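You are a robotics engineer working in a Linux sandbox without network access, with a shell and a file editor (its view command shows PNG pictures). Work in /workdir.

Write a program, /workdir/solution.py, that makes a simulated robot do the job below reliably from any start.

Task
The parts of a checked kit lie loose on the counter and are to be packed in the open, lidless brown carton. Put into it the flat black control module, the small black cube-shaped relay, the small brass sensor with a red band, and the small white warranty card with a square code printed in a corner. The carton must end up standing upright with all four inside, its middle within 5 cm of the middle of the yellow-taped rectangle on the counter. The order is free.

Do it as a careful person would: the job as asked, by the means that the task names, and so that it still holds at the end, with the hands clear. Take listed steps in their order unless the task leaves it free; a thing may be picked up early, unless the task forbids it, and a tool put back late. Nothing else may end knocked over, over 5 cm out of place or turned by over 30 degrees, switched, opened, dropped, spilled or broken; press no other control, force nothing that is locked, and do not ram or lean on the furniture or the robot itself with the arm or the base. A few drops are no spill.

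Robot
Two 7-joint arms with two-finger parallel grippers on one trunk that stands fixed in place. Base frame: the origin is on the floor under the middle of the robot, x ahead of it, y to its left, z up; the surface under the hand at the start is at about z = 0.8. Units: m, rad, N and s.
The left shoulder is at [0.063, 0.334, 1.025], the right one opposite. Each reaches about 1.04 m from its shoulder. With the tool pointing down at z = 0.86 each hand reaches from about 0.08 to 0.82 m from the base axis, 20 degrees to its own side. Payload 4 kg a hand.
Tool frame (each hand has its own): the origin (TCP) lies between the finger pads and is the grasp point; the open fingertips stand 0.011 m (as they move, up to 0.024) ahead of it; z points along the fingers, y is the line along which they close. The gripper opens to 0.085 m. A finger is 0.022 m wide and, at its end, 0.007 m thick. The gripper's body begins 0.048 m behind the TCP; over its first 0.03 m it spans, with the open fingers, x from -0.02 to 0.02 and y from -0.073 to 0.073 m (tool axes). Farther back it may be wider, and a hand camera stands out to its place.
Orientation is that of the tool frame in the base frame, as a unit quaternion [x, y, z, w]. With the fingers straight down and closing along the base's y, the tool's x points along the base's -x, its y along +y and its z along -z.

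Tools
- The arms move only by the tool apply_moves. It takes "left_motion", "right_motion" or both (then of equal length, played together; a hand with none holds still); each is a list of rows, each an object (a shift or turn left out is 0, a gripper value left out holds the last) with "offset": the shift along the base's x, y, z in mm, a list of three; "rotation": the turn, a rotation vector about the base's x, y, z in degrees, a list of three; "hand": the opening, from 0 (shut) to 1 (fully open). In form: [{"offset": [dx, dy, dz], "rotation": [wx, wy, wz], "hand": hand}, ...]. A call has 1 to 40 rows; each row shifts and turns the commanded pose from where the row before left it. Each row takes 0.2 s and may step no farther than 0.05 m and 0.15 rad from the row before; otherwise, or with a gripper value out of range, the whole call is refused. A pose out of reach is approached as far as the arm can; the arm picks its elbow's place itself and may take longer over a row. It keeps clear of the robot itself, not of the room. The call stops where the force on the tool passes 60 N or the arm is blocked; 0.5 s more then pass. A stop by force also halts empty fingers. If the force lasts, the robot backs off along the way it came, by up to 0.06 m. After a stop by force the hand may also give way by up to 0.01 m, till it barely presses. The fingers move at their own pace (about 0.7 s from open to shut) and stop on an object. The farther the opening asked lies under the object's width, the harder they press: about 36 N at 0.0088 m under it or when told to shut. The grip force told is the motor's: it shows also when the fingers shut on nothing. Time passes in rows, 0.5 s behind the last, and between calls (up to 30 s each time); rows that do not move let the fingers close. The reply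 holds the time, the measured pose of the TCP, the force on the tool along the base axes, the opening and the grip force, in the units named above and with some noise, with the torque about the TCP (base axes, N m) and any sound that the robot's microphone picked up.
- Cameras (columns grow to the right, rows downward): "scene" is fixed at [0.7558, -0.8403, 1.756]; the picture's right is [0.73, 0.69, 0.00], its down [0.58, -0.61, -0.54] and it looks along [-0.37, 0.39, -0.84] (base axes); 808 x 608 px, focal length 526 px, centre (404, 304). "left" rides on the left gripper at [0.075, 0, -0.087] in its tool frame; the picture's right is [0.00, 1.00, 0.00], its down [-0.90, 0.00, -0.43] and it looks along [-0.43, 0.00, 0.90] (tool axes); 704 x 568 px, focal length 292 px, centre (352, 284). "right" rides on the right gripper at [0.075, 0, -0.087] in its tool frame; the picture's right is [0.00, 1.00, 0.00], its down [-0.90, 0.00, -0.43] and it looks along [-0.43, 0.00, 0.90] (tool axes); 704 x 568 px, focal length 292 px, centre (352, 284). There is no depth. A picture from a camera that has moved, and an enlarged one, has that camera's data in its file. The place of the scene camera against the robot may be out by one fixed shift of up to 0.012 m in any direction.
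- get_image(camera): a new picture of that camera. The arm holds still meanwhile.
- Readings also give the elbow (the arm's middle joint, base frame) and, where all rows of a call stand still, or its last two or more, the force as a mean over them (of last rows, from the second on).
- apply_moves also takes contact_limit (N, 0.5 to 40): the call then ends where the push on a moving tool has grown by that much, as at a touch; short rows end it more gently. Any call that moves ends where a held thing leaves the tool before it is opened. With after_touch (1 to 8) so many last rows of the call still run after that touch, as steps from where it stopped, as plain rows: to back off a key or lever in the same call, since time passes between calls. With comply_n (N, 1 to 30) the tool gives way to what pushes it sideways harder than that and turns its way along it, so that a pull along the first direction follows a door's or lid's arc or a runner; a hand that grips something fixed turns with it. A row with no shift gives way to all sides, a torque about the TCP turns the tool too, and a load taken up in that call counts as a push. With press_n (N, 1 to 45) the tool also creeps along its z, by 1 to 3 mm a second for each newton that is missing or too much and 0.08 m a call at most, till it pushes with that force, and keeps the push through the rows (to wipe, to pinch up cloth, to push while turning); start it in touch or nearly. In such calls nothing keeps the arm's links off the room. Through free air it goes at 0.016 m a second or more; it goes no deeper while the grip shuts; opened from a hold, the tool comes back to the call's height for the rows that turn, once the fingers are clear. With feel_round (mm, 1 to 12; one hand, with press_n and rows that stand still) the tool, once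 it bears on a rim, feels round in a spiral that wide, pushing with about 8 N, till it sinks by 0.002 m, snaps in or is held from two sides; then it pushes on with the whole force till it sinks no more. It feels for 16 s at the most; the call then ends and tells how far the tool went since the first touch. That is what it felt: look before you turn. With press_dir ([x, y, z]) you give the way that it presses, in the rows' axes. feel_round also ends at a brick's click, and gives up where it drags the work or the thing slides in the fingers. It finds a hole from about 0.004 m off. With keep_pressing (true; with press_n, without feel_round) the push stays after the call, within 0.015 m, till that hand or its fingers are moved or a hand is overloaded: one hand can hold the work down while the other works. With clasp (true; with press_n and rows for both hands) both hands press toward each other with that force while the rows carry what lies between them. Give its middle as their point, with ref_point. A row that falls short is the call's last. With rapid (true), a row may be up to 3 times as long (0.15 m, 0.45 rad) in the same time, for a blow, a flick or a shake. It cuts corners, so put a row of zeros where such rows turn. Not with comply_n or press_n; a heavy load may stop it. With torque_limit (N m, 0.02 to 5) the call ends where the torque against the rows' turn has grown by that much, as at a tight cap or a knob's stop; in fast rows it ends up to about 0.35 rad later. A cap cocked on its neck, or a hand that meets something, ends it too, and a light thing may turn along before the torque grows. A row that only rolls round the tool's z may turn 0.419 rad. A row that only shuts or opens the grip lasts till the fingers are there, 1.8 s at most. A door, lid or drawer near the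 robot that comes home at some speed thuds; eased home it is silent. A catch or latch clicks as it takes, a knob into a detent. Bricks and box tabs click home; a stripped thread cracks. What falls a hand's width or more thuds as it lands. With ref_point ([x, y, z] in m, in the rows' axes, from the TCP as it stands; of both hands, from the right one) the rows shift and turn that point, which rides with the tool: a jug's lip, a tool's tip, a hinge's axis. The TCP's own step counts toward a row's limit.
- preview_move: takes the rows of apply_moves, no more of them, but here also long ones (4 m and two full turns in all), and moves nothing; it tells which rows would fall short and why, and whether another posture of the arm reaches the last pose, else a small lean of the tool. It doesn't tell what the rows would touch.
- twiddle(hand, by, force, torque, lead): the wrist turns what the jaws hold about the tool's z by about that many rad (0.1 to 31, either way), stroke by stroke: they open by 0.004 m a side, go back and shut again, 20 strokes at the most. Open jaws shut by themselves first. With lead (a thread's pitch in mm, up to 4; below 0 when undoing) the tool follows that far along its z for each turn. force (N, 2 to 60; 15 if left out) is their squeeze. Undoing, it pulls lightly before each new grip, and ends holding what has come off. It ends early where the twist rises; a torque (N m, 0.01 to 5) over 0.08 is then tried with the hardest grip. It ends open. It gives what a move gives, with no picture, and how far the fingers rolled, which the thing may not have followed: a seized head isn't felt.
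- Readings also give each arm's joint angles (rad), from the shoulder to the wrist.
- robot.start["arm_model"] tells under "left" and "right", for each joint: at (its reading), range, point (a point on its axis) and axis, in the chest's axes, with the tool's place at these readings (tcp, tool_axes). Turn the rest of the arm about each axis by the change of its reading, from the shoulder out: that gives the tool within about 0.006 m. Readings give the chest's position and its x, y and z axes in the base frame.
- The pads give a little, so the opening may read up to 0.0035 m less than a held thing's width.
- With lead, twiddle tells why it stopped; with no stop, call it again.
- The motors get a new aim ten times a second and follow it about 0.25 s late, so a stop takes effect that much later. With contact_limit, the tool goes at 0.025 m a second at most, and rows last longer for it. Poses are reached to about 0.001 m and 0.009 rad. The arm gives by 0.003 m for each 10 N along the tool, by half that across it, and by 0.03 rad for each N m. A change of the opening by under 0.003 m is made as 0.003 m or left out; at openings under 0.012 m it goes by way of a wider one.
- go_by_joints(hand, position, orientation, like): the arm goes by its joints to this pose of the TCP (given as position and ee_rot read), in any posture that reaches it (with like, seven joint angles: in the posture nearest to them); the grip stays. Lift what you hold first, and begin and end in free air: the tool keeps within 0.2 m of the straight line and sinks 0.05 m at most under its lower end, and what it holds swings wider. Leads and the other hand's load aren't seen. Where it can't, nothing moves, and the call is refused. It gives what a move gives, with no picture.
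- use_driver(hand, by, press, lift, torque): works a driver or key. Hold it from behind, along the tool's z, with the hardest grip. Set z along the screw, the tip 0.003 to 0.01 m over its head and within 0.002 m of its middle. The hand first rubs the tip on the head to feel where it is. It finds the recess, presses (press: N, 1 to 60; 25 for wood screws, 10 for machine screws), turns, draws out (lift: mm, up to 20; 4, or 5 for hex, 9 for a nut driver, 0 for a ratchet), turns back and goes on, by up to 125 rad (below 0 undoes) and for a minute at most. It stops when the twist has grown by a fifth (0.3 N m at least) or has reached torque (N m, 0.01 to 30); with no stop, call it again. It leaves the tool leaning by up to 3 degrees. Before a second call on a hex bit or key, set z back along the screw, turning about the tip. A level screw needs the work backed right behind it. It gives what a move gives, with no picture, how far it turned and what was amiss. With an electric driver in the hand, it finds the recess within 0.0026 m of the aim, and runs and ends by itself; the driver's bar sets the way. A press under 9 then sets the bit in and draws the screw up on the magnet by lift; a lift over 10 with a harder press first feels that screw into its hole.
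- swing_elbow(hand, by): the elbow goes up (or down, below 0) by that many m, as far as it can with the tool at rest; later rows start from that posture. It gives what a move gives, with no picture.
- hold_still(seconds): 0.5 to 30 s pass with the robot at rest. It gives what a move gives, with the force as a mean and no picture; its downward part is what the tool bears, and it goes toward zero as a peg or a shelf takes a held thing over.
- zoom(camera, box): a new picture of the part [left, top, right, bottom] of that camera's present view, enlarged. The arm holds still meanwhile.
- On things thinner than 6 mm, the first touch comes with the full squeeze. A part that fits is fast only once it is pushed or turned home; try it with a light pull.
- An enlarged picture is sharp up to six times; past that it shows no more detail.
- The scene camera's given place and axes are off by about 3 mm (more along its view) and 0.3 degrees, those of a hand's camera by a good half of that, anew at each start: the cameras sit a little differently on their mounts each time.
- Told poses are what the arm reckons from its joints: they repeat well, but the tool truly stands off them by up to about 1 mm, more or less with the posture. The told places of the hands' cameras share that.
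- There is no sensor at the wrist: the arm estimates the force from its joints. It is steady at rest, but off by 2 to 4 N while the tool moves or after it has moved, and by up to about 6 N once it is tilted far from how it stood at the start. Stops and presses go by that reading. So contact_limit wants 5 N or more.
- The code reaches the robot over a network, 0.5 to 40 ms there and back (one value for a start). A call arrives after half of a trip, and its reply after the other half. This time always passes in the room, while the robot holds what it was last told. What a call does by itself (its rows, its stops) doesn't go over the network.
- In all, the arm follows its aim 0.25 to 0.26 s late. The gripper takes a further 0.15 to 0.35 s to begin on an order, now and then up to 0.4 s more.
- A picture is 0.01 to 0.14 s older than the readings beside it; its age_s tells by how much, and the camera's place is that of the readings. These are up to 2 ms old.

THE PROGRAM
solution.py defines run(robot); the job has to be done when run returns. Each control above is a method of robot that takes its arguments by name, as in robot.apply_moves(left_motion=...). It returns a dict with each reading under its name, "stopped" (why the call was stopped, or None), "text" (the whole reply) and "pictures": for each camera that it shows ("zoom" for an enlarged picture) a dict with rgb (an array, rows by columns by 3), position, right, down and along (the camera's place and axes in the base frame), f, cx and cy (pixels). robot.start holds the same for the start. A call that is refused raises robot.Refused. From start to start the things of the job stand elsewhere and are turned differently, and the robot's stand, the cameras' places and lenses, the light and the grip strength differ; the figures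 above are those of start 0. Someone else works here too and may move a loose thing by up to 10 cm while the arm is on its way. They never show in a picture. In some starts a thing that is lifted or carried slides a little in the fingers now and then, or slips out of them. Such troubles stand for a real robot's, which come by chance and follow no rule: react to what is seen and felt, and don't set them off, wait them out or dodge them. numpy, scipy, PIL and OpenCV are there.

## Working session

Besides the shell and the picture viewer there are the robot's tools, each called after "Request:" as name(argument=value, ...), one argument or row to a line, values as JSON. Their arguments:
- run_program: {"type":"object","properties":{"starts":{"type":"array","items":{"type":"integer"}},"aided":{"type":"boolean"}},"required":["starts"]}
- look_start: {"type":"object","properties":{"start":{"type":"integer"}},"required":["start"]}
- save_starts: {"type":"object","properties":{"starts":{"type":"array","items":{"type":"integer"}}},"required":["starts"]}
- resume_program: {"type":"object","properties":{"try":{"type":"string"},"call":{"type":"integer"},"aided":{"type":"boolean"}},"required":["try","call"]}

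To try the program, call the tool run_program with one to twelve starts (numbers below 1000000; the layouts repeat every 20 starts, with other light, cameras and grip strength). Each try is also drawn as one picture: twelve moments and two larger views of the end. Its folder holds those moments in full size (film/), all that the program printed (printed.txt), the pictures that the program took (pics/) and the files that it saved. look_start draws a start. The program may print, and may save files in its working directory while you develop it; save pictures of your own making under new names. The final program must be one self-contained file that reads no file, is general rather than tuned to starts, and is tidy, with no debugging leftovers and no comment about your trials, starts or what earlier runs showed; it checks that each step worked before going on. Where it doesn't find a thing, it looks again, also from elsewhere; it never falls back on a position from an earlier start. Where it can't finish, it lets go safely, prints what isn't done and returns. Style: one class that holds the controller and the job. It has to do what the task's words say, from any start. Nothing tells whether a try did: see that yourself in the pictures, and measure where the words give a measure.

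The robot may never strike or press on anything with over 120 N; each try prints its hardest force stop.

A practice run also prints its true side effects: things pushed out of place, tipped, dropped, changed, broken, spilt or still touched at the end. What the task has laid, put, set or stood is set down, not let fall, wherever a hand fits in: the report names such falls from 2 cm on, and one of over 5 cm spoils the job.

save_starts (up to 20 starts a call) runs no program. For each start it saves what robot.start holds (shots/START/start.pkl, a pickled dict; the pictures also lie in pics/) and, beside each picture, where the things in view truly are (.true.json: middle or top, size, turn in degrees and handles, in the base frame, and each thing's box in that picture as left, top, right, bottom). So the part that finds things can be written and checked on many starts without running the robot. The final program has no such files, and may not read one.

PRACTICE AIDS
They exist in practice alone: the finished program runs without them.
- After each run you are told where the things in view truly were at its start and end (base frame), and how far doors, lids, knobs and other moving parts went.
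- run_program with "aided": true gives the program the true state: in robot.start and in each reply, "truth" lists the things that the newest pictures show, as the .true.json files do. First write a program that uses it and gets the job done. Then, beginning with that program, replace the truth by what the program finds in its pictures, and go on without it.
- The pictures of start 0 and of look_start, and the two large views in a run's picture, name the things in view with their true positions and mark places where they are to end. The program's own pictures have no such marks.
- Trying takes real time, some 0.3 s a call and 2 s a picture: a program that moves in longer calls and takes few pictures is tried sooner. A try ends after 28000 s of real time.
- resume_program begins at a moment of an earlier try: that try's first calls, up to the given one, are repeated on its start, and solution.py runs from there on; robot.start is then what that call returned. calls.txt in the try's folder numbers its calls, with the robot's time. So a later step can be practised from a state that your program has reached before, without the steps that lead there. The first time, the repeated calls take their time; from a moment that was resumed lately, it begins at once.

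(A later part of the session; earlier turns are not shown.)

```bash
cd /workdir; sed -n 500,1000p solution.py
```

```text
                if len(alive) > 3000:
                    alive = alive[value > 0.03]
            score = np.exp(total[alive] / len(shape.terms)) - 0.05
            better = score > best[alive]
            best[alive[better]], best_yaw[alive[better]] = score[better], yaw
        return np.c_[grid.x.flat[cells], grid.y.flat[cells], best_yaw], best

    def refine(self, views, thing, play=0.005, turn=0.1):
        """The best fit of a thing close to where it is thought to be."""
        shape, place = thing.shape, thing.place
        radius = max(np.hypot(*points.T).max() for _, points in shape.terms)
        grid = grid_over(*around(thing, radius + play + 0.004), 0.0005 if radius < 0.1 else 0.001)
        allowed = np.hypot(grid.x - place[0], grid.y - place[1]) <= play
        yaws = place[2] + np.linspace(-turn, turn, 2 * int(turn * max(radius, 0.04) / 0.001) + 1)
        places, scores = self.match(self.cue_maps(views, grid, shape, thing.base), grid, shape, allowed, yaws)
        weights = np.maximum(scores - 0.97 * scores.max(), 0) + 1e-12
        return thing._replace(place=np.average(places, axis=0, weights=weights), score=scores.max())

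    def best_fit(self, views, name, shape, area, base):
        """The best fit of a shape whose middle lies in an area, given by two corners."""
        low, high = area
        radius = max(np.hypot(*points.T).max() for _, points in shape.terms)
        border = radius + 0.004
        grid = grid_over(np.subtract(low, border), np.add(high, border), 0.0015 if radius < 0.04 else 0.002)
        maps = self.cue_maps(views, grid, shape, base)
        allowed = (grid.x > low[0]) & (grid.x < high[0]) & (grid.y > low[1]) & (grid.y < high[1])
        allowed &= (np.indices(allowed.shape).sum(axis=0) % 2 == 0) & ((maps['blind'] == 0) | (radius > 0.1))
        if base > TOP:
            allowed &= outside(self.things['carton'], grid.x, grid.y) < -0.008
        step = min(0.17, 0.005 / radius)
        span = {'relay': np.pi, 'sensor': np.pi, 'rule': 0.3, 'tub': step}.get(name, np.pi / 2)
        places, scores = self.match(maps, grid, shape, allowed, np.arange(-span, span, step))
        fits = []
        while len(fits) < 4 and scores.size and scores.max() > 0.1:
            place = places[scores.argmax()]
            fits.append(self.refine(views, Thing(shape, place, base, 0), turn=step))
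            scores[np.hypot(*(places[:, :2] - place[:2]).T) < 0.012] = 0
        return max(fits, key=lambda fit: fit.score, default=None)

    def find(self, views, name, area=WORK_AREA, base=TOP, leniency=0.0):
        """Searches the views for a thing and notes where it is; None if it does not show."""
        for shape in SHAPES[name]:
            fit = self.best_fit(views, name, shape, area, base)
            if fit and fit.score > shape.least - leniency:
                return self.note(name, fit)
        return None

    def note(self, name, thing):
        """Keeps a thing's new place. The carton keeps its two ends apart and takes its contents along."""
        if name == 'carton':
            old = self.things.get(name)
            yaw = old.place[2] if old else np.pi / 2
            thing = thing._replace(place=np.r_[thing.place[:2], yaw + wrap(thing.place[2] - yaw, np.pi)])
            for other in self.packed & set(self.things):
                place = self.things[other].place
                moved = np.r_[to_base(thing.place, *to_own(old.place, *place[:2])), place[2] + thing.place[2] - yaw]
                self.things[other] = self.things[other]._replace(place=moved)
        self.things[name] = thing
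        return thing

    def confirm(self, name):
        """Looks once more from where the hand stands: a thing has to fit its place as well as any place around it.

        Glare can spoil this one view, so a place that it put in doubt stands if a new search has found the same.
        """
        known = self.things[name]
        if name in self.doubted and apart(self.doubted.pop(name), known) < 0.005:
            return True
        views = [self.look()]
        fit = self.refine(views, known, play=0.009)
        rival = self.best_fit(views, name, known.shape, around(known, min(known.shape.size[0], 0.11)), known.base)
        if fit.score < max(0.33, rival.score - 0.06 if rival else 0) or apart(fit, known) > 0.008:
            self.doubted[name] = known
        return name not in self.doubted

    def survey(self, yaw=0.5 * np.pi):
        """Views of the whole work area, taken in two passes along the counter."""
        spots = [(0.36, y) for y in (-0.32, -0.5, -0.68)] + [(0.62, y) for y in np.linspace(-0.68, 0.04, 5)]
        spots += [(0.36, 0.04), (0.36, -0.14)]
        return self.look_at((0, 0), yaw, [to_own((0, 0, yaw), *spot) for spot in spots], 1.06)

    def locate(self, name):
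        """Finds a thing anew: close to its last place first, then all over the counter and close by again."""
        for wide in (None, 1.5 * np.pi, 0.5 * np.pi):
            if wide:
                self.find(self.survey(wide), name)
            if name in self.things:
                known = self.things[name]
                yaw = self.handy(known.place, known.place[2] + np.pi / 2)
                height = 0.97 if known.shape.size[0] < 0.15 else 1.03
                views = self.look_at(known.place, yaw, [(0.0, 0.07), (0.0, -0.07), (0.08, 0.0)], height)
                if self.find(views, name, around(known, 0.14)):
                    return self.things[name]
        raise Setback(f'the {name} is not to be seen')

    def calibrate(self, views):
        """Measures how the camera sits on the hand: its error changes sign when the hand turns half round."""
        tape = self.things['tape']
        fits = [self.refine(self.look_at(tape.place, yaw, [(0.02, 0.05)], 1.03), tape, play=0.018, turn=0.02)
                for yaw in (0.5 * np.pi, 1.5 * np.pi)]
        if min(fit.score for fit in fits) > tape.shape.least:
            shift = np.r_[(fits[1].place - fits[0].place)[:2] / 2, 0]
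            self.camera_shift += shift @ tool_axes([0, 0, 0, 0.5 * np.pi, 0, 0])
            for view in views:
                view.camera['position'] += shift
            for name, thing in self.things.items():
                self.things[name] = thing._replace(place=thing.place + shift)

    def map_clutter(self, views):
        """Maps how far each cell is from things that are not part of the job, by what no view shows as counter."""
        grid = grid_over(*WORK_AREA, 0.003)
        seen, bare = np.zeros(grid.x.shape), np.zeros(grid.x.shape)
        for view in views:
            rgb, clear = self.flatten(view, grid, TOP, self.things['carton'])
            bright = rgb.max(axis=2)
            seen += clear
            bare += clear & (bright < 1.9) & (np.ptp(rgb, axis=2) < 0.4 * bright + 0.15)
        taken = (seen > 0) & (bare == 0) & (to_own(self.things['rule'].place, grid.x, grid.y)[0] > 0.02)
        for name, thing in self.things.items():
            distance = outside(thing, grid.x, grid.y)
            taken &= np.abs(distance + 0.006) > 0.012 if name == 'tape' else distance > 0.012
        distance = ndimage.distance_transform_edt(~ndimage.binary_opening(taken)) * grid.cell
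        self.clutter = lambda x, y: ndimage.map_coordinates(
            distance, (np.array([x, y]) - grid.low[:, None]) / grid.cell, order=1, mode='nearest')

    def inspect(self):
        """Looks into the carton from above and notes where it stands and what lies in it.

        In the walls' shade the card looks like cardboard: once let go in there, it is out only if it shows outside.
        """
        for _ in range(3):
            known = self.things['carton']
            yaw = self.handy(known.place, known.place[2] + np.pi / 2)
            views = self.look_at(known.place, yaw, [(0.05, 0.04), (0.05, -0.04)], 1.0)
            carton = self.find(views, 'carton', around(known, 0.12)) or self.locate('carton')
            if apart(carton, known) < 0.025:
                break
        area = around(carton, 0.11)
        holds_card = self.shows_card(views) or ('card' in self.packed and not self.find(self.survey(), 'card'))
        covered = self.packed | {'card'} if holds_card else set()
        self.packed = covered | {name for name in set(PARTS) - covered
                                 if any(self.find(views, name, area, base, 0.13 * (name in self.packed))
                                        for base in (TOP + FLOOR, TOP + FLOOR + SHAPES['module'][0].size[2]))}

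    def shows_card(self, views):
        """Whether a good part of a card's area shows in the carton, both paler and brighter than the cardboard."""
        carton = self.things['carton']
        grid = grid_over(*around(carton, 0.12), 0.002)
        areas = []
        for view in views:
            rgb, clear = self.flatten(view, grid, TOP + 0.04, carton)
            within = rgb[clear & (outside(carton, grid.x, grid.y) < -0.004)]
            brown = self.colour_cue('brown', within) > 0.8
            cardboard = np.median(within[brown, 2]) if brown.any() else 1
            areas.append(np.sum(~brown & (within[:, 2] > 1.35 * cardboard)) * grid.cell ** 2)
        return np.mean(areas) > 0.3 * np.prod(SHAPES['card'][0].size[:2])

    # ------------------------------------------------------------------ planning

    def choose(self, options, penalty):
        """Of options (cost, pose, ...), the one in reach that costs least with its penalty added."""
        best, least = None, np.inf
        for cost, pose, *rest in sorted(options, key=lambda option: option[0]):
            if cost >= least:
                break
            if abs(self.twist(pose, pose[3])) < 2.3 and self.in_reach(pose):
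                cost += penalty(pose, *rest)
                if cost < least:
                    best, least = (pose, *rest), cost
        if best is None:
            raise Setback('the arm does not reach')
        return best

    def room(self, points, names):
        """The clearance of points from the named things."""
        x, y, z = points[points[:, 2] < points[:, 2].min() + 0.11].T
        things = [self.things[name] for name in names if name in self.things]
        return min((clearance(outside(thing, x, y), z - top_of(thing)) for thing in things), default=1.0)

    def in_the_way(self, name):
        """The things that stand on the counter besides this one."""
        return [other for other in PARTS + ('carton', 'tub') if other != name and other not in self.packed]

    def plan_grasp(self, name):
        """The pose that takes a part with room for the hand, the width there, and whether the carton is too close."""
        thing = self.things[name]
        size = thing.shape.size
        options, hands = [], {}
        for side in (0, 1):
            width = size[side]
            if width > OPEN - 0.01:
                continue
            hands[width] = hand_points(min(width + MARGIN, OPEN))
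            pads = np.vstack([jaws(gap)[finger] for gap in (width, min(width + MARGIN, OPEN)) for finger in (0, 2)])
            middle = np.r_[to_base(thing.place, 0, HOLD[name] * (1 - side)), max(size[2] / 2, size[2] - 0.015)]
            for half, swivel, pitch, roll in product(range(-1, 4), (0, -0.3, 0.3) if width < 0.04 else (0,),
                                                     np.linspace(-0.52, 0.52, 13), np.linspace(-0.26, 0.26, 7)):
                yaw = wrap(thing.place[2] + (1 - side) * np.pi / 2, np.pi) + half * np.pi + swivel
                pose = np.r_[middle + [0, 0, thing.base], yaw, to_base((0, 0, yaw), pitch, roll)]
                axes = tool_axes(pose)
                short = max(0, (middle[2] + (pads @ axes[2]).min() - 0.003) / axes[2, 2])
                pose[:3] -= short * axes[:, 2]
                cost = 0.5 * (width > min(size[:2])) + 1.2 * abs(swivel) + 0.5 * abs(pitch) + 1.5 * abs(roll)
                cost += 0.03 * abs(self.twist(pose, yaw)) + 500 * max(0, short + 0.002 - tip_reach(width))
                options.append((cost, pose, width))

        def swept(pose, width):
            return np.vstack([hands[width] - [0, 0, back] for back in (0, HOVER)]) @ tool_axes(pose).T + pose[:3]

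        def penalty(pose, width):
            points = swept(pose, width)
            low = points[points[:, 2] < TOP + 0.03]
            brush = ramp(self.clutter(low[:, 0], low[:, 1]), ROOM, 0).mean() if len(low) else 0
            misses = sum(np.linalg.norm((pose - missed)[:2]) < 0.025 and abs(wrap(pose[3] - missed[3], np.pi)) < 0.2
                         for missed in self.missed)
            return 150 * max(0, ROOM - self.room(points, self.in_the_way(name))) + 3 * brush + 0.4 * misses

        pose, width = self.choose(options, penalty)
        return pose, width, self.room(swept(pose, width), ['carton']) < 0.002

    def plan_place(self):
        """The pose that sets the load down in the carton: near its slot, with little to drop and room for the hand."""
        name, load = self.load.name, self.load.points
        carton = self.things['carton']
        hand = hand_points(self.now['right_finger_gap'] + RELEASE)
        others = self.packed - {name, 'card'}
        flat = name == 'card'
        options = []
        for half, pitch, roll in product(range(-2, 4), (0, -0.17, 0.17, -0.35, 0.35),
                                         np.linspace(-0.8, 0.8, 33) if flat else np.linspace(-0.35, 0.35, 9)):
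            yaw = carton.place[2] + (0 if flat else np.pi / 2) + half * np.pi
            if abs(self.twist(carton.place, yaw)) > 2.3:
                continue
            turn = np.r_[yaw, to_base((0, 0, yaw), pitch, roll)]
            held = load @ tool_axes([0, 0, 0, *turn]).T
            middle, lowest = held.mean(axis=0), held[:, 2].min()
            cost = 25 * (middle[2] - lowest) + 0.3 * abs(pitch) + 0.02 * abs(yaw - self.pose()[3])
            for u, v in product(np.linspace(-0.06, 0.06, 25), np.linspace(-0.035, 0.035, 11)):
                pose = np.r_[to_base(carton.place, u, v) - middle[:2], TOP + FLOOR - lowest, turn]
                options.append((cost + 10 * np.hypot(u - SLOT[name][0], v - SLOT[name][1]), pose))

        def penalty(pose):
            axes = tool_axes(pose)
            x, y, z = (load @ axes.T + pose[:3]).T
            stacked = max([0] + [np.max(top_of(other) - z[outside(other, x, y) < 0.003], initial=0)
                                 for other in map(self.things.get, others)])
            pose[2] += stacked
            points = hand @ axes.T + pose[:3]
            room = min(self.room(points, others) + 0.004, -WALL - 0.005 - outside(carton, x, y).max(),
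                       clearance(-WALL - outside(carton, *points[:, :2].T), points[:, 2] - top_of(carton)))
            return 150 * max(0, ROOM - room) + (stacked < 0.01 if flat else stacked > 0)

        return self.choose(options, penalty)[0]

    def spot_away_from(self, name):
        """A free place for the carton nearby that leaves room around a part."""
        carton = self.things['carton']
        loose = np.vstack([points_of(self.things[other]) for other in self.in_the_way('carton') + ['card']
                           if other in self.things and other not in self.packed])

        def merit(place):
            moved = carton._replace(place=place)
            x, y, _ = points_of(moved).T
            free = min(outside(moved, loose[:, 0], loose[:, 1]).min(), self.clutter(x, y).min(),
                       to_own(self.things['rule'].place, *place[:2])[0] - 0.07)
            return 5 * min(free, 0.015) + min(outside(moved, *self.things[name].place[:2]), 0.09)

        return max((carton.place + np.r_[way * unit(angle), 0] for way in (0.04, 0.07, 0.1, 0.14, 0.19)
                    for angle in np.linspace(0, 2 * np.pi, 16, endpoint=False)), key=merit)

    # ------------------------------------------------------------------ the job

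    def prepare(self):
        """Finds the things of the job and what stands around them."""
        self.unwind()
        views = self.survey()
        self.balance(views)
        for name in ('carton', 'tape'):
            if not self.find(views, name):
                self.locate(name)
        self.calibrate(views)
        x, y, _ = self.things['tape'].place
        edge = (0.1, y - 0.003), (x, y + 0.003)
        if not (self.find(views, 'rule', edge) or self.find(self.survey(1.5 * np.pi), 'rule', edge)):
            raise Setback("the counter's edge is not to be seen")
        for name in PARTS + ('card', 'tub'):
            self.find(views, name)
        self.map_clutter(views)

    def pack_part(self, name):
        thing = self.locate(name)
        if outside(self.things['carton'], *thing.place[:2]) < 0:
            self.packed.add(name)
            return
        pose, width, hemmed_in = self.plan_grasp(name)
        if hemmed_in:
            self.carry_carton(self.spot_away_from(name))
            return
        hover = self.reachable(pose[:3] - HOVER * tool_axes(pose)[:, 2], pose[3], pose[4:])
        self.travel(self.reachable((*hover[:2], CARRY), hover[3], hover[4:]), gap=width + MARGIN)
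        self.go(hover, step=0.005, contact_limit=10)
        if not self.confirm(name):
            raise Setback(f'the {name} is no longer where it was')
        try:
            self.move(pose, step=0.005, contact_limit=8)
            if self.pose()[2] > pose[2] + 0.004:
                raise Setback(f'the fingers met something on their way to the {name}')
            self.take(name, width - 0.008, width + 0.004)
        except Setback:
            self.missed.append(pose)
            raise
        self.go(self.reachable((*pose[:2], CARRY), pose[3], pose[4:]), step=0.02)
        self.put_in_carton()

    def put_in_carton(self):
        """Brings the load over the carton, makes sure that it is still there, and sets the load down in it."""
        name = self.load.name
        for _ in range(4):
            pose = self.plan_place()
            height = max(CARRY, pose[2] + 0.075) + 0.015
            self.travel(self.reachable((*pose[:2], height), pose[3], pose[4:]))
            if not self.confirm('carton'):
                self.locate('carton')
                continue
            self.go(self.reachable((*pose[:2], height - 0.015), pose[3], pose[4:]))
            left = self.touch_down(raised(pose, -0.002 if name == 'card' else -0.006))
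            self.check_hold()
            if left < 0.022:
                if name != 'card':
                    self.move(raised(self.pose(), 0.001 + 0.008 * np.hypot(*pose[4:])))
                self.release(self.now['right_finger_gap'] + RELEASE)
                self.packed.add(name)
                self.go(self.reachable((*pose[:2], height), pose[3], pose[4:]), step=0.015)
                return
        raise Setback(f'the {name} does not go down into the carton')

    def carry_carton(self, goal):
        """Pinches the long wall on the robot's side and sets the carton down at a place, coming from that side."""
        carton = self.things['carton']
        wall = 0, (carton.shape.size[1] - WALL) / 2
        turn = goal[2] - carton.place[2]
        yaw = self.handy(carton.place, carton.place[2] + turn / 2) - turn / 2
        self.travel(self.reachable((*to_base(carton.place, *wall), 0.97), yaw), gap=0.035)
        if not self.confirm('carton'):
            raise Setback('the carton is no longer where it was')
        pinch = self.reachable((*to_base(carton.place, *wall), top_of(carton) - 0.03 + tip_reach(0)), yaw)
        if self.touch_down(pinch, slow=0) > 0.004:
            raise Setback("the fingers met something on their way to the carton's wall")
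        self.take('carton', 0.001, 0.006)
        end = self.reachable((*to_base(goal, *wall), pinch[2]), yaw + turn)
        way = np.hypot(*(end - pinch)[:2])
        self.go(raised(pinch, 0.04), step=0.008)
        self.go(raised(end, 0.04) - [min(0.05, way / 4), 0, 0, 0, 0, 0], raised(end, 0.04), step=0.02, turn=0.08)
        self.touch_down(raised(end, -0.006))
        self.check_hold()
        self.release(0.03)
        self.go(self.reachable((*end[:2], 0.97), end[3]), step=0.02)

    def carton_goal(self):
        """The middle of the rectangle, with the carton's length along the rectangle's."""
        x, y, yaw = self.things['tape'].place
        return np.array([x, y, np.pi / 2 + wrap(yaw - np.pi / 2, np.pi)])

    def slide_card(self, card, along):
        """Presses two fingertips on the card and draws it to the counter's edge, squaring it on the way."""
        rule = self.things['rule'].place
        turn = wrap(card.place[2] - rule[2] - np.pi / 2, np.pi)
        hand = hand_points(0.051)
        options = [(abs(swivel) + 20 * (PRESS_AT - back),
                    np.r_[card.place[:2] + back * unit(rule[2] + turn), TOP + tip_reach(0.051),
                          np.pi + rule[2] + turn + swivel, 0, 0])
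                   for back in (PRESS_AT, 0, -0.02) for swivel in (0, -0.4, 0.4, -0.8, 0.8)]
        start, = self.choose(options, lambda pose: 150 * max(0, ROOM - self.room(
            hand @ tool_axes(pose).T + pose[:3], self.in_the_way('card'))))
        self.travel(self.reachable((*start[:2], CARRY), start[3]), gap=0.051)
        self.go(raised(start, 0.07), step=0.005, contact_limit=10)
        if not self.confirm('card'):
            raise Setback('the card is no longer where it was')
        if self.touch_down(raised(start, -0.008)) > 0.014:
            raise Setback('the fingers met something on their way to the card')
        self.now = self.robot.apply_moves(right_motion=[{}] * 3, press_n=8)
        inward = EDGE - OVERHANG + card.shape.size[1] / 2
        end = np.r_[to_base(rule, inward + PRESS_AT, along), self.pose()[2], start[3] - turn, 0, 0]
        self.move(end, step=0.008, turn=0.04, press_n=8)
        self.note('card', card._replace(place=np.r_[to_base(rule, inward, along), rule[2] + np.pi / 2]))
        self.move(raised(self.pose(), 0.01), step=0.005)

    def pack_card(self):
        """Slides the card over the counter's edge, takes it there by its faces and lays it in the carton."""
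        rule = self.things['rule'].place
        for _ in range(4):
            card = self.locate('card')
            inward, along = to_own(rule, *card.place[:2])
            overhang = EDGE + card.shape.size[1] / 2 - inward
            turn = wrap(card.place[2] - rule[2] - np.pi / 2, np.pi)
            if overhang > OVERHANG - 0.008 and abs(turn) < 0.12:
                break
            self.slide_card(card, np.clip(along, -0.1, 0.06))
        else:
            raise Setback("the card does not come to the counter's edge")

        def level(inward, z):
            return np.r_[to_base(rule, inward, along), z, rule[2] + np.pi / 2, np.pi / 2 * unit(rule[2])]

        self.travel(level(EDGE - 0.09, 0.93), gap=0.035)
        self.go(level(EDGE - 0.09, TOP))
        self.go(level(EDGE - 0.03, TOP), step=0.005, contact_limit=8)
        try:
            self.take('card', 0.0006, 0.004)
            self.go(level(EDGE - 0.03, TOP + 0.018), step=0.01)
        except Setback:
            self.move(level(EDGE - 0.09, self.pose()[2]), step=0.01)
            raise
        self.go(level(EDGE + 0.12, 0.95), step=0.03)
        self.put_in_carton()

    def to_do(self):
        """What is not done, in the order of doing: the card goes on top, unless it lies where the carton is to go."""
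        steps = [name for name in PARTS + ('card',) if name not in self.packed]
        if 'carton' not in self.things or 'tape' not in self.things:
            return steps + ['carton']
        goal = self.things['carton']._replace(place=self.carton_goal())
        if apart(self.things['carton'], goal) > 0.02:
            card = self.things.get('card')
            waits = 'card' in steps and not (card and outside(goal, *card.place[:2]) < 0.06)
            steps.insert(len(steps) - waits, 'carton')
        return steps

    def attempt(self, action, *arguments):
        """Runs a step; after a setback it says so and gets the hand free and clear."""
        try:
            action(*arguments)
            return True
        except (Setback, self.robot.Refused) as trouble:
            print(f'Setback: {trouble}.')
        try:
            self.let_go()
        except self.robot.Refused as refusal:
            print(f'The hand could not be drawn back: {refusal}')
        return False

    def run(self):
        tries = Counter()
        ready = self.attempt(self.park_left_arm) and any(self.attempt(self.prepare) for _ in range(3))
        while ready:
            steps = [step for step in self.to_do() if tries[step] < TRIES]
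            if not steps:
                break
            step = min((step for step in steps if step in PARTS), key=lambda part: tries[part] // 2, default=steps[0])
            tries[step] += 1
            if step == 'carton':
                self.attempt(self.carry_carton, self.carton_goal())
            elif step == 'card':
                self.attempt(self.pack_card)
            else:
                self.attempt(self.pack_part, step)
            self.attempt(self.inspect)
        for step in self.to_do():
            print('Not done: the carton is not in the rectangle.' if step == 'carton' else
                  f'Not done: the {step} is not in the carton.')
        if not self.to_do():
            print('All four are in the carton, and it stands in the rectangle.')


def run(robot):
    Packer(robot).run()
```

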